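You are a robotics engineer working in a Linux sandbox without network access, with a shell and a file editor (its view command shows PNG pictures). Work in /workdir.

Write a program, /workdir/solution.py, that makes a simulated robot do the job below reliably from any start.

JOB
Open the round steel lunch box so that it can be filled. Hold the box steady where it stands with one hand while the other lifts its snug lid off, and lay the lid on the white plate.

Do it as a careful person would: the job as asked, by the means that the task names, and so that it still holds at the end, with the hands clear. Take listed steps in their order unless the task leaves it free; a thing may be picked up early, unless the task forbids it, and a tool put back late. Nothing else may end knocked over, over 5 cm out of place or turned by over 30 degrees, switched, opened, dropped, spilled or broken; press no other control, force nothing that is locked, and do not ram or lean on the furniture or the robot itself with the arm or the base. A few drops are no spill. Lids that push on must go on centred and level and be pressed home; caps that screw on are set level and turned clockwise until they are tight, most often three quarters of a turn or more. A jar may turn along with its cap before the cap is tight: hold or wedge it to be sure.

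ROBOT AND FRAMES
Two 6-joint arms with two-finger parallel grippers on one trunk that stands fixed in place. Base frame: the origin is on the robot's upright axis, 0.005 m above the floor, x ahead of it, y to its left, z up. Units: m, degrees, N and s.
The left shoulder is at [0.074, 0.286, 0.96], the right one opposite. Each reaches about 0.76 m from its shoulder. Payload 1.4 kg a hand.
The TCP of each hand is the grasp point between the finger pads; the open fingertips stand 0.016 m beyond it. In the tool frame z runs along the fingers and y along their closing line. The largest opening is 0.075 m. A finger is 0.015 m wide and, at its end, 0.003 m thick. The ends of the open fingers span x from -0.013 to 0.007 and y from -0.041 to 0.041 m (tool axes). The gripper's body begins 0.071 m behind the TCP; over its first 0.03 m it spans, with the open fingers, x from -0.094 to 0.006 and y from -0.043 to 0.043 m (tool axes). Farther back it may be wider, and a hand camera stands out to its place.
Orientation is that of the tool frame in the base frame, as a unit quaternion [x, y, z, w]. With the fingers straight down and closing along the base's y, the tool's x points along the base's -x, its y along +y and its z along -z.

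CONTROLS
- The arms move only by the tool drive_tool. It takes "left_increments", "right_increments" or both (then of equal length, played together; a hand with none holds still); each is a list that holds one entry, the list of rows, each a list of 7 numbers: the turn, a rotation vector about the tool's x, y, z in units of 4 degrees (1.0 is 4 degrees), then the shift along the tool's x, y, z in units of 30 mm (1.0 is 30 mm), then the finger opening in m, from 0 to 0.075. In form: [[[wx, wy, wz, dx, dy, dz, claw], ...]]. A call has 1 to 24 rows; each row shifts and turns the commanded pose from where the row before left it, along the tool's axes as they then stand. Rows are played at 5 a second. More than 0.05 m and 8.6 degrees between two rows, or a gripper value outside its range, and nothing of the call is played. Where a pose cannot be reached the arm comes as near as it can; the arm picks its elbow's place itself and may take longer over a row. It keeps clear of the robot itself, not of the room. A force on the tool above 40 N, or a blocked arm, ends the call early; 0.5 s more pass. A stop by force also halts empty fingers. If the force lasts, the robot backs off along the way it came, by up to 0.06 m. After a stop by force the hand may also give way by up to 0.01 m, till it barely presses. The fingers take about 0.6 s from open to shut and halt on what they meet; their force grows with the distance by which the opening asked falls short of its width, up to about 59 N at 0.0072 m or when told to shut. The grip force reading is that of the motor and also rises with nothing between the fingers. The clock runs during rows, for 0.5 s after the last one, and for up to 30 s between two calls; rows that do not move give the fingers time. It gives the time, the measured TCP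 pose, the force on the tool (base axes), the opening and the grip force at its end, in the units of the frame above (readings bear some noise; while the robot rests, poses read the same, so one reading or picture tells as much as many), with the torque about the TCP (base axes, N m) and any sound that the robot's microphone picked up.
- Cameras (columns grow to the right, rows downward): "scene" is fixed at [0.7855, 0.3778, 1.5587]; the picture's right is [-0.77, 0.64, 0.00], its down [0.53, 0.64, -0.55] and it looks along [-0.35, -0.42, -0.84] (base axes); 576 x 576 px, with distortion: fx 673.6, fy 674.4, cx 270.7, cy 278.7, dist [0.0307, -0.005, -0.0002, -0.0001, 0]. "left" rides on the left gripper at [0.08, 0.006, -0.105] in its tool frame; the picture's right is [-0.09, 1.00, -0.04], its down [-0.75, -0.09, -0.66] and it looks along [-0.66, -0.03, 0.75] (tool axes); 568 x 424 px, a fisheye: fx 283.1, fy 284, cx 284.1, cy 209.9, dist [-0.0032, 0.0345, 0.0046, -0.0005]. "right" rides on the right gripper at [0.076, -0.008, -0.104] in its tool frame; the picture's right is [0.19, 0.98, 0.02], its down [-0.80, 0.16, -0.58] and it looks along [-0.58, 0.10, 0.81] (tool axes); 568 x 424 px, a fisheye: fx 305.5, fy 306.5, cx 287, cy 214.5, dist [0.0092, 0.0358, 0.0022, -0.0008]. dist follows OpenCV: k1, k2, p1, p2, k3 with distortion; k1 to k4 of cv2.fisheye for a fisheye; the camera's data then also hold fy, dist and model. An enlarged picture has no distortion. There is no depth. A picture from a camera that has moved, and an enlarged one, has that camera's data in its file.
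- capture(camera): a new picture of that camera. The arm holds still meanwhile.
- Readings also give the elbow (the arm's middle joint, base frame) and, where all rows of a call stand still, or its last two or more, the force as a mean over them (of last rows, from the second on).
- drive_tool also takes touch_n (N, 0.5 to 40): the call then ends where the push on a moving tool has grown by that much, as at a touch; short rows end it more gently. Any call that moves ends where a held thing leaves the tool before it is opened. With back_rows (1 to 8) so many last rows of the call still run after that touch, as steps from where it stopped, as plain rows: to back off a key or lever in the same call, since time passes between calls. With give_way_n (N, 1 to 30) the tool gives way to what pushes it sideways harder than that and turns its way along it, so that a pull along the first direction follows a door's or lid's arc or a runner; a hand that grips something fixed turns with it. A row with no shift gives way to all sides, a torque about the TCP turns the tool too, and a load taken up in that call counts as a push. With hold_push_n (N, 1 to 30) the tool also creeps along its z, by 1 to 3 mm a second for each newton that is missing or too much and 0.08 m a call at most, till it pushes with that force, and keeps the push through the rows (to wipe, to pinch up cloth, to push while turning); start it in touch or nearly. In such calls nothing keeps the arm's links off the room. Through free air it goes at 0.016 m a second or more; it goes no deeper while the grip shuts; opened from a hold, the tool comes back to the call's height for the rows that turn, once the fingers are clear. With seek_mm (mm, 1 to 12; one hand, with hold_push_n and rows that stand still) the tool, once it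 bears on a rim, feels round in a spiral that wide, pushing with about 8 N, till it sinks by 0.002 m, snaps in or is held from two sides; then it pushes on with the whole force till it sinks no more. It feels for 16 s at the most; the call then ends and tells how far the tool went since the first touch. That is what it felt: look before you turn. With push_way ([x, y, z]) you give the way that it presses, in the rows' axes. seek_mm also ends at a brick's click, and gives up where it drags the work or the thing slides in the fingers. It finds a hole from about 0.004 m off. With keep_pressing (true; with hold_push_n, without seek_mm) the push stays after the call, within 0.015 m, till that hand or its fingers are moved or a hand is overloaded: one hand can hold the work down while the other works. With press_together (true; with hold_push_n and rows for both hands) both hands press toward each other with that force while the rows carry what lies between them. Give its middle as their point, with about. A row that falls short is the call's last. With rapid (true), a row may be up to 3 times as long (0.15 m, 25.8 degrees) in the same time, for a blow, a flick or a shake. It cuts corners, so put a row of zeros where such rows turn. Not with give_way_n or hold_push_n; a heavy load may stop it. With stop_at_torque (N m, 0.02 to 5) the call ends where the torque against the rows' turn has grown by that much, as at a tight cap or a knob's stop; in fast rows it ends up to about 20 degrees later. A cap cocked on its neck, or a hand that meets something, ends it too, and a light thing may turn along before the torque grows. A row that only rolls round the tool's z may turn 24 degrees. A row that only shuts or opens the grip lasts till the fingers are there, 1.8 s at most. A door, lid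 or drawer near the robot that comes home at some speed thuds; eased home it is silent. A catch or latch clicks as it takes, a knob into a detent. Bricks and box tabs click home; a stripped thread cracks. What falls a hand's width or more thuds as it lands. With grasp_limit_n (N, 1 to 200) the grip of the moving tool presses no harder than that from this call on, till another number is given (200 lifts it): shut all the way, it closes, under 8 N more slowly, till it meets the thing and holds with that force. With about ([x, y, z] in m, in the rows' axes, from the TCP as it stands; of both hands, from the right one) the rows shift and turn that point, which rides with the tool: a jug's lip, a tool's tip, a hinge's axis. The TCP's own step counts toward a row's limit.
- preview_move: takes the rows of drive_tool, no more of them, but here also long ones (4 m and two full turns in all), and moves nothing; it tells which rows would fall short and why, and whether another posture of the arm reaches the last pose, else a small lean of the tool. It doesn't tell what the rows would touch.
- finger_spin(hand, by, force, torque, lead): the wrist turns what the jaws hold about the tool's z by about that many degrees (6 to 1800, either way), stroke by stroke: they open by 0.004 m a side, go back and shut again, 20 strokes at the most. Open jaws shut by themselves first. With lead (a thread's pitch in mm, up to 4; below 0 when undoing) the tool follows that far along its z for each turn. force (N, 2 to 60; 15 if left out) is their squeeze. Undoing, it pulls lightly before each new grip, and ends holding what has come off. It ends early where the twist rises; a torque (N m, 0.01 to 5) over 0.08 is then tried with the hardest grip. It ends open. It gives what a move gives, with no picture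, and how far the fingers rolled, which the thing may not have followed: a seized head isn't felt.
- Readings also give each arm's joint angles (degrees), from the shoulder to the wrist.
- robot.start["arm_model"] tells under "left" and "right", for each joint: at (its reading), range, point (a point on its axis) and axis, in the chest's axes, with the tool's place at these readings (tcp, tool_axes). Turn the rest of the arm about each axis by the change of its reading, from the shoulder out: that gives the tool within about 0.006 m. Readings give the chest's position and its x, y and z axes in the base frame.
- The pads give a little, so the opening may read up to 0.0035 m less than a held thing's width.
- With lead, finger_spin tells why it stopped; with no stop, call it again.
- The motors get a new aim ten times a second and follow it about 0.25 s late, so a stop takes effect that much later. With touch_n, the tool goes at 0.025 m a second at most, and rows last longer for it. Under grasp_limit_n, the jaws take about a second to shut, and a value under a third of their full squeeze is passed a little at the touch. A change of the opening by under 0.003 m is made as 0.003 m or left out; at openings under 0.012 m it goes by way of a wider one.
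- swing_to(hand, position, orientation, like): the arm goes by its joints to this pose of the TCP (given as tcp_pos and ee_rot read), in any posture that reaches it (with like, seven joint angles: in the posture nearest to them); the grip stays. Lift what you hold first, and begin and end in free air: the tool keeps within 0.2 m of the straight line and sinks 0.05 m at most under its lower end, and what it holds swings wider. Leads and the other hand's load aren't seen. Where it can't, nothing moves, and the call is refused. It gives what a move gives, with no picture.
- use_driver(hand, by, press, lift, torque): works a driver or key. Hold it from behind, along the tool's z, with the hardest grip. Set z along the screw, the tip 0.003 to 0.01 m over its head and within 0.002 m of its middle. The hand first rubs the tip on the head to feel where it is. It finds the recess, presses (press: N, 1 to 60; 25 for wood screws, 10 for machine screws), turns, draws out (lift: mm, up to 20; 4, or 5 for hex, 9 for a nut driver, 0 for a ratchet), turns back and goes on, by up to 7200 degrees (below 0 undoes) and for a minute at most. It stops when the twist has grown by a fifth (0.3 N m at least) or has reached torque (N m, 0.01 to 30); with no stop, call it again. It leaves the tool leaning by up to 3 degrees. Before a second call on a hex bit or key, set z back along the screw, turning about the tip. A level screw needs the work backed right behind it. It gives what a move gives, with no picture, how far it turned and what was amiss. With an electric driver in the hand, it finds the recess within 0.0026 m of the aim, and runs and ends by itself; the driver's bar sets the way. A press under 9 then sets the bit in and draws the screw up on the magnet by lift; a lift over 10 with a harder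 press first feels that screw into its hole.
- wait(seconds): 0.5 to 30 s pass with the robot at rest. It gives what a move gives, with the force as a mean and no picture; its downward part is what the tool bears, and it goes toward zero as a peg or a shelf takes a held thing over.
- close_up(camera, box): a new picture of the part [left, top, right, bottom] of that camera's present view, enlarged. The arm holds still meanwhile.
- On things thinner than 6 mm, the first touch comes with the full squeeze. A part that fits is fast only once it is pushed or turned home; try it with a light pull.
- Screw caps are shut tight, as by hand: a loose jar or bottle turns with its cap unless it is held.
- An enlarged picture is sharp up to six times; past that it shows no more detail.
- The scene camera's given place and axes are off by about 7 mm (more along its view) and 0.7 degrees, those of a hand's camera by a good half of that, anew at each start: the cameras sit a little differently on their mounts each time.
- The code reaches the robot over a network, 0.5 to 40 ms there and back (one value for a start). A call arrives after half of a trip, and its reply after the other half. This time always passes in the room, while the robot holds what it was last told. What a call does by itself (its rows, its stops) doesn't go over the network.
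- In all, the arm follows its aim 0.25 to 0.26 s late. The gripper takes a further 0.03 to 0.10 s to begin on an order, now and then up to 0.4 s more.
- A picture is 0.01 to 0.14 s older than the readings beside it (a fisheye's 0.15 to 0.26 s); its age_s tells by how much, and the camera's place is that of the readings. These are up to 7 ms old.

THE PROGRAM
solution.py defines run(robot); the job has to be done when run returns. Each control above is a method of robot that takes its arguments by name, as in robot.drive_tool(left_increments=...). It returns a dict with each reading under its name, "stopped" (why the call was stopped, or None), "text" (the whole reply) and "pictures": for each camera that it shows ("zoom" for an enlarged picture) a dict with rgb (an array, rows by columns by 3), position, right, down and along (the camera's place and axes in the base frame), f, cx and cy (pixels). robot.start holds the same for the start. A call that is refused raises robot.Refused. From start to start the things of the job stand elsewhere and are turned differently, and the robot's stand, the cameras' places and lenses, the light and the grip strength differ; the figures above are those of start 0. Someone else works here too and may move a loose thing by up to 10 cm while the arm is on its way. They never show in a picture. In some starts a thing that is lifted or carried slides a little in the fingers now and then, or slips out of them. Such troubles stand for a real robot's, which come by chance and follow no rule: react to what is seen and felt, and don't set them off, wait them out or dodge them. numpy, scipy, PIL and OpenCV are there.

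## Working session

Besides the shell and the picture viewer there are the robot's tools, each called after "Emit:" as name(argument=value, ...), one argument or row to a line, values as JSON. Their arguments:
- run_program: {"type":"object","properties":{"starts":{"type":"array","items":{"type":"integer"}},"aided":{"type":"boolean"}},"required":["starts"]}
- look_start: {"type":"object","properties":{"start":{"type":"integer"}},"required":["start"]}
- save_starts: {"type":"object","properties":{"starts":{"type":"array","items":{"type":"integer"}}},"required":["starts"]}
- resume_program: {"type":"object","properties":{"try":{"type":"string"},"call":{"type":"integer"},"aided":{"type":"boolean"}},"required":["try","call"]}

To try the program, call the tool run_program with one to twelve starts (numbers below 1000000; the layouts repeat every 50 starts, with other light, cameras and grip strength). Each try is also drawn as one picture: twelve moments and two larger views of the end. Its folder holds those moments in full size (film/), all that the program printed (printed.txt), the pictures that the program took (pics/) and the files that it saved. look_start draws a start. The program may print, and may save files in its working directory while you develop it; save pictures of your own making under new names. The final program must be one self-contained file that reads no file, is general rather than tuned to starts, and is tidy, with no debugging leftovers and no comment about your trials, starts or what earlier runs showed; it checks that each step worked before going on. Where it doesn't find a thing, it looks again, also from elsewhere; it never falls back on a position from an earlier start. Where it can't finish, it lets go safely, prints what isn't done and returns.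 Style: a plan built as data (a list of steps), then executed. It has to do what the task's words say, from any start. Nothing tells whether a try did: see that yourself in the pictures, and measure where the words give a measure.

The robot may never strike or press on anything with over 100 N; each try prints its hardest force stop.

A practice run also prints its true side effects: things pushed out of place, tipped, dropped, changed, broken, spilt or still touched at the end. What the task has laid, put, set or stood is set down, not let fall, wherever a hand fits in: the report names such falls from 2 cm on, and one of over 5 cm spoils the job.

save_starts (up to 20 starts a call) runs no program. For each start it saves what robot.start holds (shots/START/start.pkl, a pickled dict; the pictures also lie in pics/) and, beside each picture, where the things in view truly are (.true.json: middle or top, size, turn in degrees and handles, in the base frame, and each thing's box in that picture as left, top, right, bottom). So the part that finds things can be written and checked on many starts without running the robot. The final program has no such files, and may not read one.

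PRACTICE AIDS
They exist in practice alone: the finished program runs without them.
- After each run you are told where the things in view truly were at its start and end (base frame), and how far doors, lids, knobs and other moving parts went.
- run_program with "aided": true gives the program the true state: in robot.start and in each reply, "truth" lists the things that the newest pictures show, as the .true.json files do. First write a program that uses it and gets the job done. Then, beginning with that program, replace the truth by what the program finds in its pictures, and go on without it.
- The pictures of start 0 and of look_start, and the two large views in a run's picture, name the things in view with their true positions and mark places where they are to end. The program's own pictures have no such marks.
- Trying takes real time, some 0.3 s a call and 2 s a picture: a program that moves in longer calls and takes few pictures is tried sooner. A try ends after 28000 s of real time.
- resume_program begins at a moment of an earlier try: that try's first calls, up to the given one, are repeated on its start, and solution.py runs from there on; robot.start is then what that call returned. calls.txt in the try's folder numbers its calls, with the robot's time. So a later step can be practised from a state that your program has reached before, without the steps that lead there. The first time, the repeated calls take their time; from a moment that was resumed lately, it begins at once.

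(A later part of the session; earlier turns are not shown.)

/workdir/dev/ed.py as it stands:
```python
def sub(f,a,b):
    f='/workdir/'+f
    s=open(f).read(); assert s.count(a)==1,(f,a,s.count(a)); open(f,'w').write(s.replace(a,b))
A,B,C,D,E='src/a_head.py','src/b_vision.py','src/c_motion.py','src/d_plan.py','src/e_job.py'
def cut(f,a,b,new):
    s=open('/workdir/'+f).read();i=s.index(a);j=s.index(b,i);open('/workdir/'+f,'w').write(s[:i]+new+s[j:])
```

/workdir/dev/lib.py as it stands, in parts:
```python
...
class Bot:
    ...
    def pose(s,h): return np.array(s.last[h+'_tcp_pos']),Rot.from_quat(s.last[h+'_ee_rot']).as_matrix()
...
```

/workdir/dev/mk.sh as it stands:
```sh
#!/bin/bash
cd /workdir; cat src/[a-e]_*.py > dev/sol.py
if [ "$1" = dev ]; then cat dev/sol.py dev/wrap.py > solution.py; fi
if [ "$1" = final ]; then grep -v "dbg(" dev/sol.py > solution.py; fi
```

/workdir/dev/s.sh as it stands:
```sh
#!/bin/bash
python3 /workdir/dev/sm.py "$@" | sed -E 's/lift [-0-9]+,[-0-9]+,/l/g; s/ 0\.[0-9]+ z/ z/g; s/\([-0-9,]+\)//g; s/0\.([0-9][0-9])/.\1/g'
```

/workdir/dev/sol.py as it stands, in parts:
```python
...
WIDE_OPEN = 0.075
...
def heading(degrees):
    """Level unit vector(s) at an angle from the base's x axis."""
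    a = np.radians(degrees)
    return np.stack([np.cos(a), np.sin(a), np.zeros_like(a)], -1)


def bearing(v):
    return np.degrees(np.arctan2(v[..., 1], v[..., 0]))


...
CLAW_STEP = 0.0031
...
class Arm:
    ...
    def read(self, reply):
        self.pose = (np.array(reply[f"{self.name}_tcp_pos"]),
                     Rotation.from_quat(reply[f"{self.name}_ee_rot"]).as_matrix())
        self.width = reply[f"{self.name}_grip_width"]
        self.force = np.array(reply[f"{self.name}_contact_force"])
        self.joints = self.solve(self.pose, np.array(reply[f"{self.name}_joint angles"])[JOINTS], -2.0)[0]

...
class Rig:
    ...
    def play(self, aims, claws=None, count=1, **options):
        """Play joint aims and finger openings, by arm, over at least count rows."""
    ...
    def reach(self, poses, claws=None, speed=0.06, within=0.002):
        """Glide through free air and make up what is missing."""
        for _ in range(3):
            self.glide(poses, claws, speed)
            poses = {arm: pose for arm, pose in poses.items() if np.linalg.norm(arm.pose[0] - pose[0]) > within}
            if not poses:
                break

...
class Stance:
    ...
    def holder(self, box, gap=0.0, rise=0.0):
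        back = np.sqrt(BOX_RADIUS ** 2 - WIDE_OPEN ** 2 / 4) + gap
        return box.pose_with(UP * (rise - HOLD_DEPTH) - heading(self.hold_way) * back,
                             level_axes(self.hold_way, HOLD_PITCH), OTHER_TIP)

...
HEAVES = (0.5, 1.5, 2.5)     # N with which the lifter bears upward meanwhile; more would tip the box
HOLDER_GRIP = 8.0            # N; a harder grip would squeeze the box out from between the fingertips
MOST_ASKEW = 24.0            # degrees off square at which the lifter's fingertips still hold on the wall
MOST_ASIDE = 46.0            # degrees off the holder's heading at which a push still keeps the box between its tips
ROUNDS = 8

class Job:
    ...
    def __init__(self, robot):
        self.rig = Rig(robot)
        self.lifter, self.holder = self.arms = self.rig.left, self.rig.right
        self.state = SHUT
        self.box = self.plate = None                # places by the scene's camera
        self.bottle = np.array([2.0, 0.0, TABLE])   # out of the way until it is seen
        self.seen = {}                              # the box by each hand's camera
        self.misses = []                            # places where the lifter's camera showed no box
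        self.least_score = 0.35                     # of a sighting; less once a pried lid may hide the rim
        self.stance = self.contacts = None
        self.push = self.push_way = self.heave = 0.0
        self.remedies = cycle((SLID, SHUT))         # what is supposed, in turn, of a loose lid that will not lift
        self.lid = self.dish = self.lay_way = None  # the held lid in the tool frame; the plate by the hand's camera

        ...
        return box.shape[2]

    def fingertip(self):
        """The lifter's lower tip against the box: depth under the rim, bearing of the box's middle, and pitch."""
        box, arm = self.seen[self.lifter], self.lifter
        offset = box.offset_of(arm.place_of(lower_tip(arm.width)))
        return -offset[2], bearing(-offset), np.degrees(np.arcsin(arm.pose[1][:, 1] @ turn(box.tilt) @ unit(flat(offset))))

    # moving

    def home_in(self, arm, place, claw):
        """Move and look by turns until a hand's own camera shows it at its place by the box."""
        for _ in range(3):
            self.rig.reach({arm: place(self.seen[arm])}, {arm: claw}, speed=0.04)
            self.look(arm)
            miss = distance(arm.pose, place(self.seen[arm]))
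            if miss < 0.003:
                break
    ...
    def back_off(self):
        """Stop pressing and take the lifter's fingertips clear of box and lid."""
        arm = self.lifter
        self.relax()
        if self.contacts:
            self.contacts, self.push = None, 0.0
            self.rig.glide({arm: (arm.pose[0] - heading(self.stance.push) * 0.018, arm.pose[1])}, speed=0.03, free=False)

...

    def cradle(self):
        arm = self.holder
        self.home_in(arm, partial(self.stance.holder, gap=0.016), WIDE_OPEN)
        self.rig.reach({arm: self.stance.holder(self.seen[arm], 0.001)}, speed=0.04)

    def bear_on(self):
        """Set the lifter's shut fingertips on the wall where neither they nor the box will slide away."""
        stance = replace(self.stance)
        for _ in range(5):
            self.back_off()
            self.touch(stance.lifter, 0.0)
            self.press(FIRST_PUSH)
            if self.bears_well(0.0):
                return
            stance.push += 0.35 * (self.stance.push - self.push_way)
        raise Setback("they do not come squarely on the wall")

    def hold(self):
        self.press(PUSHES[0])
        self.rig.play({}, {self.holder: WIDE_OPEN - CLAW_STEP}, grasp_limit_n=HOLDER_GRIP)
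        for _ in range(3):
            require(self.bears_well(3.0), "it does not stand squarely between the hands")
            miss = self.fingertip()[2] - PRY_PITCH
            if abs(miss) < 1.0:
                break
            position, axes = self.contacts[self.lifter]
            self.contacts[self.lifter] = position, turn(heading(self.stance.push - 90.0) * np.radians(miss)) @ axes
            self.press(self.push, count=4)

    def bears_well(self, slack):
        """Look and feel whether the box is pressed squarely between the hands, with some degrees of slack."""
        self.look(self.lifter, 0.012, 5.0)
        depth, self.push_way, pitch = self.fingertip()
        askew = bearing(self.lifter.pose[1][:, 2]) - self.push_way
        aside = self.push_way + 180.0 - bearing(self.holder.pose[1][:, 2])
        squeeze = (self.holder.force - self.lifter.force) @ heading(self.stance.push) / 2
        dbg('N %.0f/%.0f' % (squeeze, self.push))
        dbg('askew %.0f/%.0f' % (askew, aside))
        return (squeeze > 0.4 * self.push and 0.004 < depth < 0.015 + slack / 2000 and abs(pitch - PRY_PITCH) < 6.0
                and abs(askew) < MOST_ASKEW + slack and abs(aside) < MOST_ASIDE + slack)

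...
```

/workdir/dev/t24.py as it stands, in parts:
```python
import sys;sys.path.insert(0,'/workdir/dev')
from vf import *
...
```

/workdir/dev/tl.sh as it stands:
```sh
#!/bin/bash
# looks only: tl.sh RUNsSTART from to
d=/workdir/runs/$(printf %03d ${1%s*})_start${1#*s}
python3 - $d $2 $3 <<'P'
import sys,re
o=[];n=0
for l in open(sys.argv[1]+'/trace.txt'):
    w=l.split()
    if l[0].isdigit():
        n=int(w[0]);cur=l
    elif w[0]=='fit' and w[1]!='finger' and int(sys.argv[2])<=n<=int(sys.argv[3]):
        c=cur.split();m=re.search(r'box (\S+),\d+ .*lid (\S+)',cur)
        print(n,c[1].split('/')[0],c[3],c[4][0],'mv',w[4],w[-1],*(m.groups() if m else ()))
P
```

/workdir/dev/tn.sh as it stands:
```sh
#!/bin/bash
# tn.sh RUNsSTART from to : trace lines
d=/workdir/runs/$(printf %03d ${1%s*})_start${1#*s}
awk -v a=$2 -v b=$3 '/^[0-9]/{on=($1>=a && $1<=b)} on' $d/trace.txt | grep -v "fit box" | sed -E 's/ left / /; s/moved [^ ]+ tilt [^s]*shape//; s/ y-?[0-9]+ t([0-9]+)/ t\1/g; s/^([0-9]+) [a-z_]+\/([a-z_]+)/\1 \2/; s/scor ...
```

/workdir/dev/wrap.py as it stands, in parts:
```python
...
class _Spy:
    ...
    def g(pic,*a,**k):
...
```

```bash
cd /workdir && bash dev/tn.sh 51s355 40 75 R | cut -c1-150; echo; bash dev/tn.sh 51s355 125 165 R | cut -c1-150;echo; bash dev/tn.sh 51s314 26 48 R | cut -c1-150; grep -E "^#(65|145) " runs/051_start355/texts.txt
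```

```text
41 home_in L 684,26,862 F -1,1,1 w0.0 g46 | R 684,-104,848 F 3,0,-0 w75.0 g0 
43 home_in L 683,25,859 F -8,0,2 w0.0 g45 | R 684,-104,848 F 4,0,0 w75.0 g0 
44 look PIC 17 | s0.46 r63 z-7.4 a-79 p-2.8
46 press L 678,14,858 F 5,2,-2 w0.0 g46 | R 684,-102,848 F -6,-1,1 w75.0 g0 | slant -2
48 press L 676,10,858 F -8,12,2 w0.0 g45 | R 682,-96,849 F 8,-11,1 w75.0 g0 | slant -2
49 look PIC 18 | s0.49 r57 z-9.2 a-75 p-3.2 | N 13/13 | askew 18/38
63 press L 674,5,859 F -5,18,1 w0.0 g46 | R 680,-91,850 F 6,-20,1 w75.1 g1 | slant -2
65 hold L 687,17,857 F 5,2,-2 w0.0 g45 | R 686,-101,846 F -5,-2,-0 w69.7 g1 stopped in row 1 (right hand): the held thing the tool; the commanded pose
67 press L 676,14,856 F 10,-0,-7 w0.0 g45 | R 683,-102,851 F 2,-2,1 w75.0 g1 | slant -6
69 back_off L 663,21,855 F 7,-2,-4 w0.0 g45 | R 681,-100,852 F -3,-2,-0 w74.6 g0 
71 withdraw L 634,47,854 F 6,-2,-5 w0.0 g45 | R 664,-126,855 F -1,1,-1 w74.6 g0 
73 withdraw L 629,40,954 F 6,-1,-3 w0.0 g46 | R 662,-120,954 F 1,0,-2 w74.6 g0 
74 park L 255,92,1012 F 3,-4,3 w0.0 g45 | R 662,-120,955 F -3,1,-2 w74.6 g0 
75 park L 255,92,1012 F 4,-3,3 w0.0 g45 | R 297,-150,1010 F 6,2,2 w74.6 g0 

125 press L 672,20,857 F -11,4,5 w0.0 g45 | R 676,-98,848 F -6,-1,-0 w74.6 g1 | slant -1
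127 press L 670,14,858 F 1,11,-2 w0.0 g45 | R 675,-93,849 F -4,-10,2 w75.0 g2 | slant -0
128 look PIC 37 | s0.50 r57 z-9.4 a-75 p-4.1 | N 10/13 | askew 19/37
143 press L 668,8,859 F 7,18,-4 w0.0 g45 | R 674,-88,850 F -3,-21,2 w75.0 g3 | slant -1
145 hold L 663,-14,855 F -2,-3,3 w0.0 g45 | R 653,-49,848 F 12,7,-2 w72.2 g0 stopped in row 1 (right hand): the held thing the tool; the commanded pos
147 press L 682,38,867 F 0,-0,-0 w0.0 g46 | R 686,-131,852 F 4,-0,0 w75.0 g0 | slant 5
149 back_off L 682,77,870 F 10,-2,-5 w0.0 g45 | R 686,-131,852 F 3,1,-0 w75.0 g0 
151 withdraw L 665,130,873 F 12,-1,-7 w0.0 g45 | R 678,-198,855 F 10,-0,-2 w75.0 g0 
153 withdraw L 646,183,874 F 4,0,-4 w0.0 g45 | R 662,-236,869 F 6,-1,-1 w75.0 g0 
155 withdraw L 649,204,956 F 6,1,-5 w0.0 g46 | R 660,-237,964 F -1,1,-4 w75.0 g0 
156 park L 254,93,1011 F 5,-3,2 w0.0 g45 | R 660,-236,964 F -1,2,-3 w75.0 g0 
157 park L 255,92,1010 F 3,-2,2 w0.0 g46 | R 297,-149,1013 F 4,-0,2 w75.0 g0 
158 track_bottle PIC 38 scene 
159 track_bottle PIC 39 
160 track_bottle PIC 40 right | bottle [0.77  0.05  0.745]
161 search PIC 41 scene | plate [0.568 0.216 0.764] 0.678527
162 search PIC 42 scene | box [ 0.777 -0.045  0.845] 0.40517065
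164 sweep L 709,54,935 F -9,1,2 w75.0 g0 | R 707,-126,923 F -8,0,-0 w75.0 g0 
165 calibrate PIC 43 | fit finger 4,-0,16   0.54

26 home_in L 567,-44,870 F -4,2,2 w0.0 g46 | R 578,-219,840 F -5,2,0 w75.1 g0 
28 home_in L 567,-44,870 F -5,3,3 w0.0 g45 | R 576,-218,839 F -1,0,1 w75.1 g0 
29 look PIC 14 right | s0.48 r57 z-9.3 a85
31 cradle L 567,-44,870 F -5,3,3 w0.0 g46 | R 577,-202,836 F 6,-2,-1 w75.1 g0 
33 home_in L 574,-68,850 F -6,2,4 w0.0 g46 | R 577,-202,836 F 6,-4,-2 w75.1 g0 
34 look PIC 15 | s0.54 r65 z-9.4 a-97 p-3.5
36 press L 568,-78,850 F 4,0,-2 w0.0 g45 | R 577,-201,838 F 0,-1,-1 w75.1 g0 | slant -1
38 press L 565,-81,851 F 3,10,-2 w0.0 g46 | R 577,-198,828 F 5,-12,-1 w75.1 g1 | slant 9
40 press L 568,-77,850 F -4,1,2 w0.0 g45 | R 578,-202,841 F 0,-1,-1 w75.1 g0 | slant -4
42 back_off L 568,-57,850 F 6,-2,-4 w0.0 g45 | R 578,-202,841 F -2,-0,-1 w75.1 g0 
44 withdraw L 558,-18,848 F 5,-1,-4 w0.0 g45 | R 576,-240,838 F -7,4,1 w75.1 g0 
46 withdraw L 559,-18,954 F 6,-2,-3 w0.0 g45 | R 576,-236,956 F -0,1,-2 w75.1 g0 
47 park L 268,36,1008 F 2,-2,-0 w0.0 g46 | R 576,-236,956 F 2,-2,-0 w75.1 g0 
48 park L 268,36,1008 F 0,-0,-1 w0.0 g46 | R 319,-227,1005 F 4,0,2 w75.1 g0 
#65 stopped in row 1 (right hand): the held thing left the tool; the commanded pose is now the measured one
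#145 stopped in row 1 (right hand): the held thing left the tool; the commanded pose is now the measured one
```

```bash
cd /workdir && sed -n 142,146p runs/051_start355/calls.txt | tr '\n' ';'; cat > solution.py <<'E'
import numpy as np
def run(robot):
    f=lambda v,k=1000:','.join(f'{x*k:.0f}' for x in v)
    def show(r,tag):
        c=robot.capture(camera="right")
        T=[f"{f(t['centre'])} y{t['yaw']} t{t['tilt']}" for t in c.get("truth") or [] if 'steel' in t['name']]
        print(tag,*[f"{f(r[h+'_tcp_pos'])} F{f(r[h+'_contact_force'],1)} w{r[h+'_grip_width']*1000:.1f} g{r[h+'_grip_force']:.0f} |" for h in('left','right')],*T,(r['stopped'] or '')[:60])
    show(robot.start,'0')
    show(robot.wait(seconds=3),'wait')
    show(robot.drive_tool(right_increments=[[[0]*6+[0.0719]]],grasp_limit_n=8),'sq')
    show(robot.wait(seconds=3),'wait')
E
```

```text
142 110.2 s preview_move;143 111.9 s drive_tool;144 111.9 s preview_move;145 113.3 s drive_tool;146 113.4 s preview_move;
```

Emit:
resume_program(
  try="051_start355",
  call=143,
  aided=true,
)

```text
start 355: the program ran to its end; ended at 121 s after 7 calls; force stops 0; side effects: tiffin is still touched; picture: runs/052_start355/film.png
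truly, at the start (base frame, m): steel lunch box middle [0.705, -0.054, 0.805], turned 76.0 degrees; snack plate middle [0.565, 0.212, 0.764], turned 2.0 degrees; lunch box lid middle [0.705, -0.054, 0.863], turned 76.0 degrees
truly, at the end (base frame, m): steel lunch box middle [0.703, -0.049, 0.805], turned 69.0 degrees; snack plate middle [0.565, 0.212, 0.764], turned 2.0 degrees; lunch box lid middle [0.703, -0.049, 0.863], turned 69.0 degrees; ketchup bottle middle [0.762, 0.048, 0.835], turned -56.0 degrees; nozzle cap middle [0.762, 0.048, 0.942], turned -56.0 degrees; jar cap middle [0.856, 0.136, 0.828], turned 53.0 degrees; jar cap middle [0.893, 0.009, 0.828], turned -133.0 degrees; chilli flakes jar middle [0.856, 0.136, 0.786], turned 53.0 degrees; oregano jar middle [0.893, 0.009, 0.786], turned -133.0 degrees; spoon middle [0.958, 0.073, 0.838], turned -118.0 degrees; fork middle [0.956, 0.121, 0.838], turned 122.0 degrees; cutlery holder middle [0.971, 0.097, 0.812], turned -17.0 degrees; spoon middle [0.998, 0.099, 0.838], turned 3.0 degrees; fan of folded napkins middle [1.056, 0.104, 0.815], turned 92.0 degrees; napkin holder middle [1.065, 0.082, 0.795], turned 92.0 degrees; fan of folded napkins middle [1.074, 0.06, 0.82], turned 92.0 degrees
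0 667,8,859 F7,17,-4 w0.0 g46 | 674,-88,850 F-2,-20,2 w75.0 g2 | 699,-52,805 y73.0 t0 
wait 667,8,859 F5,18,-4 w0.0 g45 | 674,-88,850 F1,-21,-0 w75.0 g2 | 699,-52,805 y73.0 t0 
sq 677,19,858 F-2,3,0 w0.0 g45 | 680,-99,845 F-6,-3,1 w70.4 g2 | 703,-49,805 y69.0 t0 stopped in row 1 (right hand): the held thing left the tool;
wait 678,20,858 F-1,2,-1 w0.0 g46 | 680,-99,846 F-2,-2,-0 w70.0 g2 | 703,-49,805 y69.0 t0
```

```bash
cd /workdir && cat > dev/t25.py <<'E'
import sys,re,glob
rows=[]
for n in sys.argv[1:]:
  for d in sorted(glob.glob(f'/workdir/runs/{int(n):03d}_start*')):
    try: T=open(d+'/trace.txt').read()
    except: continue
    for m in re.finditer(r'\n\d+ hold t.*R \S+ F \S+ w(\S+) g(\S+) ?(\S*)',T):
        b=re.findall(r'askew (\S+)/(\S+)',T[:m.start()])[-1];a=re.findall(r'askew (\S+)/(\S+)',T[m.end():m.end()+500])
        rows.append((int(b[1]),f"{d.split('start')[1]}:{b[0]}/{b[1]} w{m[1]} g{m[2]} {'STOP' if m[3] else ('%+d'%(int(a[0][0])-int(b[0])) if a else '?')}"))
print('; '.join(r[1] for r in sorted(rows)))
E
python3 dev/t25.py 42 43 49 50 51; grep -l "20 press stopped in row 2 (right" runs/*/printed.txt
```

```text
16:15/-4 w75.2 g7 +0; 307:19/-3 w72.8 g10 +0; 3012:18/-0 w75.0 g11 +0; 316:10/-0 w75.1 g7 +1; 11024:16/2 w74.9 g11 -1; 312:16/2 w75.0 g11 -1; 315:17/3 w74.9 g10 +0; 321:13/3 w73.4 g8 +6; 5014:16/3 w72.6 g8 +0; 206:21/4 w75.1 g6 +0; 310:12/4 w75.0 g11 +0; 314:13/4 w73.8 g10 +0; 306:20/5 w74.9 g6 +0; 12025:12/7 w72.6 g9 +0; 300:12/8 w75.2 g6 +0; 308:9/9 w74.0 g11 -1; 317:17/9 w75.0 g10 +0; 6017:17/9 w75.0 g11 +0; 6017:15/10 w75.0 g11 +1; 318:17/11 w73.6 g8 +0; 7018:18/11 w72.6 g9 +2; 313:11/12 w75.1 g6 -2; 7018:17/12 w72.4 g8 +3; 7018:17/13 w72.5 g9 +1; 303:15/14 w75.0 g7 +0; 4013:11/14 w75.2 g7 -1; 303:9/16 w72.5 g9 ?; 304:17/16 w75.1 g10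 +1; 206:2/18 w73.9 g11 +0; 7018:16/18 w73.8 g10 +1; 2009:18/23 w74.9 g10 +0; 309:19/23 w75.0 g10 +0; 319:21/23 w73.9 g9 +2; 8019:21/24 w72.5 g8 +3; 301:17/25 w74.9 g10 +0; 320:22/26 w74.9 g7 -1; 10023:17/28 w73.4 g16 +3; 10023:18/28 w73.4 g9 +1; 10023:16/29 w73.4 g9 +2; 1002:16/29 w74.9 g10 +0; 10023:15/30 w73.4 g8 +2; 10023:18/30 w73.4 g8 +0; 302:16/31 w74.7 g8 +2; 23:12/32 w73.4 g8 +1; 9020:20/33 w75.0 g7 -1; 305:21/34 w72.5 g5 +7; 9020:15/34 w75.0 g6 +0; 10023:20/35 w73.1 g6 +0; 305:19/35 w74.7 g10 +0; 305:22/35 w73.8 g11 +0; 305:17/37 w74.7 g10 +1; 355:19/37 w72.2 g0 STOP; 355:18/38 w69.7 g1 STOP; 311:21/43 w74.5 g8 +0; 111:22/45 w74.4 g9 +1; 322:6/45 w72.5 g8 -3
runs/027_start6/printed.txt
```

```bash
cd /workdir && sed -i 's/grasp_limit_n=8/grasp_limit_n=3/' solution.py; grep -B3 "held thing" runs/027_start6/trace.txt | cut -c1-130
```

```text
19 look PIC 9 left box 609,-33,797 y-90 t0 lid 609,-33,855 y-90 t0
     fit box 618,-44,848 moved -5,-3,1 tilt [-0.5  3.4] shape  score 0.59
      look left score 0.59 tip r 55.4 z -10.0 a -99 pitch -3.1
20 press t23 L 630,30,839 F 0,0,0 w4.2 g0 | R 607,-85,828 F 0,-0,0 w71.4 g1 stopped in row 2 (right hand): the held thing left the
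```

Emit:
resume_program(
  try="051_start355",
  call=143,
  aided=true,
)

```text
start 355: the program ran to its end; ended at 120 s after 7 calls; force stops 0; side effects: tiffin is still touched; picture: runs/053_start355/film.png
truly, at the start (base frame, m): steel lunch box middle [0.705, -0.054, 0.805], turned 76.0 degrees; snack plate middle [0.565, 0.212, 0.764], turned 2.0 degrees; lunch box lid middle [0.705, -0.054, 0.863], turned 76.0 degrees
truly, at the end (base frame, m): steel lunch box middle [0.699, -0.052, 0.805], turned 73.0 degrees; snack plate middle [0.565, 0.212, 0.764], turned 2.0 degrees; lunch box lid middle [0.699, -0.052, 0.863], turned 73.0 degrees; ketchup bottle middle [0.762, 0.048, 0.835], turned -56.0 degrees; nozzle cap middle [0.762, 0.048, 0.942], turned -56.0 degrees; jar cap middle [0.856, 0.136, 0.828], turned 53.0 degrees; jar cap middle [0.893, 0.009, 0.828], turned -133.0 degrees; chilli flakes jar middle [0.856, 0.136, 0.786], turned 53.0 degrees; oregano jar middle [0.893, 0.009, 0.786], turned -133.0 degrees; spoon middle [0.958, 0.073, 0.838], turned -118.0 degrees; fork middle [0.956, 0.121, 0.838], turned 122.0 degrees; cutlery holder middle [0.971, 0.097, 0.812], turned -17.0 degrees; spoon middle [0.998, 0.099, 0.838], turned 3.0 degrees; fan of folded napkins middle [1.056, 0.104, 0.815], turned 92.0 degrees; napkin holder middle [1.065, 0.082, 0.795], turned 92.0 degrees; fan of folded napkins middle [1.074, 0.06, 0.82], turned 92.0 degrees
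0 667,8,859 F7,17,-4 w0.0 g46 | 674,-88,850 F-2,-20,2 w75.0 g2 | 699,-52,805 y73.0 t0 
wait 667,8,859 F5,18,-4 w0.0 g45 | 674,-88,850 F1,-21,-0 w75.0 g2 | 699,-52,805 y73.0 t0 
sq 667,8,859 F6,16,-3 w0.0 g45 | 674,-88,850 F1,-20,1 w75.0 g3 | 699,-52,805 y73.0 t0 
wait 667,8,859 F5,18,-3 w0.0 g45 | 674,-88,850 F2,-20,-1 w75.0 g3 | 699,-52,805 y73.0 t0
```

```bash
cd /workdir && python3 - <<'E'
import sys;sys.path.insert(0,'/workdir/dev')
from ed import *
cut(E,'    def cradle(self):','    def bear_on','''    def cradle(self):
        """Set the holder's open fingertips to the wall; the one that the push is aimed at stays a little short."""
        arm = self.holder
        self.home_in(arm, partial(self.stance.holder, gap=0.016), WIDE_OPEN)
        position, axes = self.stance.holder(self.seen[arm], 0.0005)
        aside = 0.0045 * (heading(self.stance.push) @ axes[:, 1]) * axes[:, 1]
        self.rig.reach({arm: (position + aside, axes)}, speed=0.04)

''')
sub(E,'''        self.rig.play({}, {self.holder: WIDE_OPEN - CLAW_STEP}, grasp_limit_n=HOLDER_GRIP)
''','''        grip = float(np.interp(abs(self.aside()), *HOLDER_GRIP))
        self.rig.play({}, {self.holder: WIDE_OPEN - CLAW_STEP}, grasp_limit_n=grip)
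''')
sub(E,'''        aside = self.push_way + 180.0 - bearing(self.holder.pose[1][:, 2])
''','')
sub(E,"(askew, aside))","(askew, self.aside()))")
sub(E,"abs(aside) < MOST","abs(self.aside()) < MOST")
sub(E,'''    # moving
''','''    def aside(self):
        """Degrees by which the push comes from one side of the holder."""
        return self.push_way + 180.0 - bearing(self.holder.pose[1][:, 2])

    # moving
''')
cut(E,'HOLDER_GRIP =','MOST_ASKEW','')
sub(E,'ROUNDS = 8','''HOLDER_GRIP = (22.0, 32.0), (8.0, 3.0)  # its grip (N) by those degrees; more would squeeze the box out
ROUNDS = 8''')
E
bash dev/mk.sh dev; python3 -c "
import solution" && echo ok
```

```text
ok
```

Emit:
run_program(
  starts=[355,405,455,361,411,372,422,370],
)

```text
start 355: the program ran to its end; ended at 160 s after 203 calls; force stops 0; side effects: none; picture: runs/054_start355/film.png
truly, at the start (base frame, m): steel lunch box middle [0.705, -0.054, 0.805], turned 76.0 degrees; snack plate middle [0.565, 0.212, 0.764], turned 2.0 degrees; lunch box lid middle [0.705, -0.054, 0.863], turned 76.0 degrees
truly, at the end (base frame, m): steel lunch box middle [0.701, -0.049, 0.805], turned 73.0 degrees; snack plate middle [0.565, 0.212, 0.764], turned 2.0 degrees; lunch box lid middle [0.564, 0.208, 0.766], turned 96.0 degrees
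  [stop] 61 hold stopped in row 1 (right hand): the held thing left the tool; the commanded pose is now the
Could not hold the box fast: stopped in row 1 (right hand): the held thing left the tool; the commanded pose is now the measured one
Done: the box is open and its lid lies on the plate.

start 405: the program ran to its end; ended at 866 s after 964 calls; force stops 0; side effects: tiffin was pushed out of place; picture: runs/054_start405/film.png
truly, at the start (base frame, m): steel lunch box middle [0.705, -0.054, 0.805], turned 76.0 degrees; snack plate middle [0.565, 0.212, 0.764], turned 2.0 degrees
truly, at the end (base frame, m): steel lunch box middle [0.756, -0.065, 0.805], turned 92.0 degrees; snack plate middle [0.565, 0.212, 0.764], turned 2.0 degrees
  [stop] 76 hold stopped in row 1 (right hand): the held thing left the tool; the commanded pose is now the
Could not hold the box fast: stopped in row 1 (right hand): the held thing left the tool; the commanded pose is now the measured one
Could not set the left fingertips under the lid's edge: they do not come squarely on the wall
Could not set the left fingertips under the lid's edge: they do not come squarely on the wall
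Could not set the left fingertips under the lid's edge: they do not come squarely on the wall
Could not set the left fingertips under the lid's edge: they do not come squarely on the wall
Could not set the left fingertips under the lid's edge: they do not come squarely on the wall
Could not set the left fingertips under the lid's edge: the left hand does not get to its place by the box
Could not set the left fingertips under the lid's edge: the left hand does not get to its place by the box
Not done: the lid has not been seen lying on the plate. It was last taken to be fast on the box.

start 455: the program ran to its end; ended at 202 s after 246 calls; force stops 0; side effects: none; picture: runs/054_start455/film.png
truly, at the start (base frame, m): steel lunch box middle [0.705, -0.054, 0.805], turned 76.0 degrees; snack plate middle [0.565, 0.212, 0.764], turned 2.0 degrees
truly, at the end (base frame, m): steel lunch box middle [0.709, -0.044, 0.805], turned 73.0 degrees; snack plate middle [0.565, 0.212, 0.764], turned 2.0 degrees; lunch box lid middle [0.565, 0.209, 0.766], turned 58.0 degrees
Could not grip the lid and lift it off: the lid is not between the fingers
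Done: the box is open and its lid lies on the plate.

start 361: the program ran to its end; ended at 92 s after 113 calls; force stops 0; side effects: none; picture: runs/054_start361/film.png
truly, at the start (base frame, m): steel lunch box middle [0.717, -0.053, 0.799], turned 0.0 degrees; snack plate middle [0.614, 0.139, 0.759], turned -4.0 degrees
truly, at the end (base frame, m): steel lunch box middle [0.716, -0.052, 0.799], turned -5.0 degrees; snack plate middle [0.614, 0.139, 0.759], turned -4.0 degrees; lunch box lid middle [0.615, 0.139, 0.761], turned 9.0 degrees
Done: the box is open and its lid lies on the plate.

start 411: the program ran to its end; ended at 143 s after 186 calls; force stops 0; side effects: none; picture: runs/054_start411/film.png
truly, at the start (base frame, m): steel lunch box middle [0.717, -0.053, 0.799], turned 0.0 degrees; snack plate middle [0.614, 0.139, 0.759], turned -4.0 degrees
truly, at the end (base frame, m): steel lunch box middle [0.721, -0.055, 0.799], turned -5.0 degrees; snack plate middle [0.614, 0.139, 0.759], turned -4.0 degrees; lunch box lid middle [0.614, 0.139, 0.761], turned 14.0 degrees
Done: the box is open and its lid lies on the plate.

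start 372: the program ran to its end; ended at 155 s after 201 calls; force stops 0; side effects: none; picture: runs/054_start372/film.png
truly, at the start (base frame, m): steel lunch box middle [0.688, -0.039, 0.791], turned 80.0 degrees; snack plate middle [0.506, 0.218, 0.75], turned 4.0 degrees; lunch box lid middle [0.688, -0.039, 0.849], turned 80.0 degrees
truly, at the end (base frame, m): steel lunch box middle [0.686, -0.034, 0.791], turned 73.0 degrees; snack plate middle [0.506, 0.218, 0.75], turned 4.0 degrees; lunch box lid middle [0.506, 0.218, 0.752], turned 87.0 degrees
  [stop] 63 hold stopped in row 1 (right hand): the held thing left the tool; the commanded pose is now the
Could not hold the box fast: stopped in row 1 (right hand): the held thing left the tool; the commanded pose is now the measured one
Done: the box is open and its lid lies on the plate.

start 422: the program ran to its end; ended at 114 s after 144 calls; force stops 0; side effects: none; picture: runs/054_start422/film.png
truly, at the start (base frame, m): steel lunch box middle [0.688, -0.039, 0.791], turned 80.0 degrees; snack plate middle [0.506, 0.218, 0.75], turned 4.0 degrees; lunch box lid middle [0.688, -0.039, 0.849], turned 80.0 degrees
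truly, at the end (base frame, m): steel lunch box middle [0.694, -0.04, 0.791], turned 94.0 degrees; snack plate middle [0.506, 0.218, 0.75], turned 4.0 degrees; lunch box lid middle [0.504, 0.22, 0.752], turned 94.0 degrees
Could not see the plate under the lid: it is not where it was
Done: the box is open and its lid lies on the plate.

start 370: the program ran to its end; ended at 105 s after 135 calls; force stops 0; side effects: none; picture: runs/054_start370/film.png
truly, at the start (base frame, m): steel lunch box middle [0.675, 0.049, 0.794], turned 174.0 degrees; snack plate middle [0.548, 0.28, 0.754], turned 7.0 degrees; lunch box lid middle [0.675, 0.049, 0.852], turned 174.0 degrees
truly, at the end (base frame, m): steel lunch box middle [0.677, 0.045, 0.794], turned 176.0 degrees; snack plate middle [0.548, 0.28, 0.754], turned 7.0 degrees; lunch box lid middle [0.544, 0.276, 0.755], turned -158.0 degrees
Done: the box is open and its lid lies on the plate.
```

```bash
cd /workdir && bash dev/s.sh 54; python3 dev/t25.py 54
```

```text
355: -72/-54/0/70 H-7.9 N11/13 K18/36 -74/-56/0/70 H-12.3 N12/13 K15/37 H-12.4 N19/24 K15/36 N17/24 l4 z-16.5 | S r55 z-5.2 l14 z12.6 L.43 P.66 L.53 P.36 L.43 onpl.00/.43 min .38
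361: -66/-48/0/68 H-10.2 N13/13 K18/45 H-10.1 N16/20 K18/45 N11/20 l4 z-13.2 | S r55 z-9.3 l14 z9.7 L.39 P.68 L.52 P.54 L.45 onpl.00/.45 min .39
370: -80/-62/0/70 H-12.3 N12/13 K20/31 H-12.3 N19/24 K20/30 N20/24 l6 z-12.7 | S r57 z-9.1 l11 z11.8 L.43 P.59 L.54 P.36 L.43 onpl.00/.43 min .48
372: -72/-54/0/72 H-8.3 N8/13 K20/34 -76/-58/0/72 H-11.6 N11/13 K19/31 H-11.7 N18/24 K20/30 H-11.6 N20/24 K20/30 N19/24 l5 z-13.0 | S r56 z-8.5 l10 z9.9 L.42 P.70 L.51 P.44 L.45 onpl.00/.45 min .33
405: -72/-54/0/70 H-9.3 N11/13 K6/52 H-14.1 N13/13 K20/39 -66/-48/0/64 H-7.1 N8/13 K17/49 H-8.1 N10/13 K22/48 H-9.3 N14/13 K21/50 H-8.0 N13/13 K19/51 H-7.7 N9/13 K20/51 -66/-48/0/64 H-10.5 N7/13 K11/56 H-12.6 N8/13 K15/51 H-7.2 N12/13 K23/47 H-11.5 N14/13 K17/52 H-10.3 N7/13 K21/50 -64/-46/0/62 H-8.2 N13/13 K19/53 H-9.9 N8/13 K28/47 H-10.2 N8/13 K14/59 H-11.2 N8/13 K17/57 H-9.3 N11/13 K19/57 -62/-44/0/60 H-8.0 N8/13 K24/53 H-11.8 N11/13 K17/61 H-8.2 N12/13 K18/60 H-9.9 N6/13 K20/59 H-10.3 N13/13 K19/59 -64/-46/0/62 H-13.8 N5/13 K14/56 H-9.0 N10/13 K24/51 H-15.2 N8/13 K17/55 H-13.0 N6/13 K19/56 H-14.1 N14/13 K18/55 -62/-44/8/56 H-5.9 N9/13 K22/58 H-7.3 N5/13 K19/63 H-5.4 N4/13 K18/64 -62/-44/8/58 H-12.1 N13/13 K15/62 H-8.6 N8/13 K19/59 H-6.7 N6/13 K22/58 min .33
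411: -68/-50/0/66 H-14.2 N10/13 K11/51 H-8.7 N12/13 K30/35 H-7.8 N12/13 K22/43 H-8.3 N18/22 K20/43 H-8.5 N20/21 K21/43 N16/23 l-1 z-11.4 N11/19 | S r55 z-9.7 l8 z7.4 L.34 P.72 L.54 P.31 L.41 onpl.00/.41 min .29
422: -74/-56/0/72 H-9.0 N13/13 K7/44 H-8.9 N20/24 K6/45 N19/24 l6 z-10.8 | S r57 z-7.0 l10 z10.9 L.37 P.42 P.44 L.59 P.46 L.36 onpl.00/.36 min .43
455: -68/-50/0/70 H-8.9 N10/13 K25/35 H-9.4 N10/13 K21/40 H-9.2 N22/26 K22/40 N19/25 l-0 z-16.2 N15/21 l-0 z-20.2 N17/21 l3 z-20.8 N12/21 | S r59 z-9.4 l5 z8.8 GRIP0.0 -70/-52/0/70 | S r59 z-8.8 l3 z0.4 l3 z1.0 l12 z15.6 GRIP10.9 GRIP10.9 L.27 P.58 L.45 P.49 L.44 onpl.00/.44 min .32
370:20/31 w74.9 g7 +0; 372:19/31 w75.1 g7 +1; 372:20/34 w69.9 g3 STOP; 355:18/36 w69.9 g2 STOP; 355:15/37 w75.0 g2 +0; 405:20/39 w68.6 g0 STOP; 455:21/40 w75.0 g6 +1; 411:22/43 w74.9 g6 -2; 422:7/44 w73.4 g7 -1; 361:18/45 w75.0 g5 +0
```

```bash
cd /workdir && bash dev/tn.sh 54s405 52 80 R | cut -c1-130; bash dev/tl.sh 54s405 10 110 | awk '{printf "%s; ", $0}'; grep -E "^ +box" runs/054_start405/trace.txt | head -3; bash dev/tn.sh 54s372 44 64 R | cut -c1-130;bash dev/tn.sh 54s355 42 62 R | cut -c1-130
```

```text
52 look PIC 17 | s0.55 r63 z-8.7 a-82 p-4.4
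54 home_in L 693,24,860 F -11,1,4 w0.0 g42 | R 685,-104,846 F 1,-0,-0 w75.0 g0 
55 look PIC 18 | s0.52 r64 z-6.4 a-82 p-3.7
57 press L 686,11,854 F -8,3,3 w0.0 g42 | R 684,-103,846 F -7,-2,-0 w75.0 g0 | slant -6
59 press L 684,6,855 F -11,12,1 w0.0 g42 | R 683,-97,847 F 2,-11,-1 w75.0 g0 | slant -6
60 look PIC 19 | s0.53 r56 z-14.1 a-75 p-3.1 | N 13/13 | askew 20/39
74 press L 682,1,856 F 9,16,-4 w0.0 g42 | R 682,-91,848 F 3,-21,-0 w75.1 g0 | slant -6
76 hold L 677,1,854 F -1,2,0 w0.0 g43 | R 693,-103,842 F -7,-2,-1 w68.6 g0 stopped in row 1 (right hand): the held thing the tool;
78 press L 686,8,863 F -9,4,4 w0.0 g43 | R 681,-98,852 F -12,-2,2 w74.7 g0 | slant -3
80 back_off L 678,20,862 F 8,-3,-4 w0.0 g42 | R 681,-98,852 F -8,-1,1 w74.7 g0 
12 hover 7 l mv 8,4,25 0.45; 18 stand_off 11 r mv -2,8,16 0.57; 19 stand_off 12 l mv -3,1,1 0.53; 26 home_in 13 r mv 1,-2,-0 0.48; 31 home_in 14 l mv 0,-0,1 0.54; 36 bears_well 15 l mv 1,-7,-1 0.52; 45 home_in 16 l mv 6,5,1 0.52; 52 home_in 17 l mv 0,3,1 0.55; 55 home_in 18 l mv -0,0,-3 0.52; 60 bears_well 19 l mv -4,-9,2 0.53; 98 hover 27 l mv 8,4,26 0.43; 104 stand_off 31 r mv -3,5,14 0.57; 105 stand_off 32 l mv 1,-3,2 0.53; 110 home_in 33 r mv -0,1,2 0.49;       box [ 0.696 -0.06   0.845] 0.41564173
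      box [ 0.723 -0.051  0.845] 0.41092607
      box [ 0.726 -0.054  0.845] 0.46687663
44 look PIC 17 | s0.54 r57 z-8.3 a-75 p-4.4 | N 8/13 | askew 20/34
61 press L 653,14,845 F -7,22,1 w0.0 g37 | R 664,-70,854 F 11,-21,0 w75.1 g0 | slant 1
63 hold L 666,29,844 F -2,2,-0 w0.0 g38 | R 671,-81,850 F -6,-3,0 w69.9 g3 stopped in row 1 (right hand): the held thing the tool;
43 press L 676,9,860 F 2,10,-4 w0.0 g45 | R 684,-97,850 F 7,-11,2 w75.0 g0 | slant -2
44 look PIC 17 | s0.50 r57 z-7.9 a-74 p-3.5 | N 11/13 | askew 18/36
59 press L 674,4,860 F -10,20,3 w0.0 g45 | R 682,-92,851 F 7,-20,-1 w75.1 g0 | slant -3
61 hold L 686,17,860 F 0,2,0 w0.0 g45 | R 688,-102,847 F -8,-2,1 w69.9 g2 stopped in row 1 (right hand): the held thing the tool; 
```

```bash
cd /workdir && python3 - <<'E'
import sys;sys.path.insert(0,'/workdir/dev')
from ed import *
sub(E,'''        grip = float(np.interp(abs(self.aside()), *HOLDER_GRIP))
        self.rig.play({}, {self.holder: WIDE_OPEN - CLAW_STEP}, grasp_limit_n=grip)
''','''        if abs(self.aside()) < GRIP_ASIDE:
            self.rig.play({}, {self.holder: WIDE_OPEN - CLAW_STEP}, grasp_limit_n=HOLDER_GRIP)
''')
cut(E,'HOLDER_GRIP =','ROUNDS = 8','''GRIP_ASIDE = 27.0            # the same if the holder grips as well
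HOLDER_GRIP = 7.0            # N; a harder grip would squeeze the box out from between the fingertips
''')
sub(E,'''        for _ in range(5):
            self.back_off()''','''        for self.slack in 0.0, 0.0, 1.0, 2.0, 3.0:
            self.back_off()''')
sub(E,"self.bears_well(0.0)","self.bears_well(self.slack)")
sub(E,"self.bears_well(3.0)","self.bears_well(self.slack + 3.0)")
sub(E,"self.push = self.push_way = self.heave = 0.0","self.push = self.push_way = self.heave = self.slack = 0.0")
E
bash dev/mk.sh dev; python3 -c "
import solution" && echo ok;  python3 dev/vf.py 4 400 54s455:pry#2,slip_under#0,slip_under#1,slip_under#2,slip_under#3,slip_under#5,check_grip#0 54s422:sight_plate#0
```

```text
ok
```

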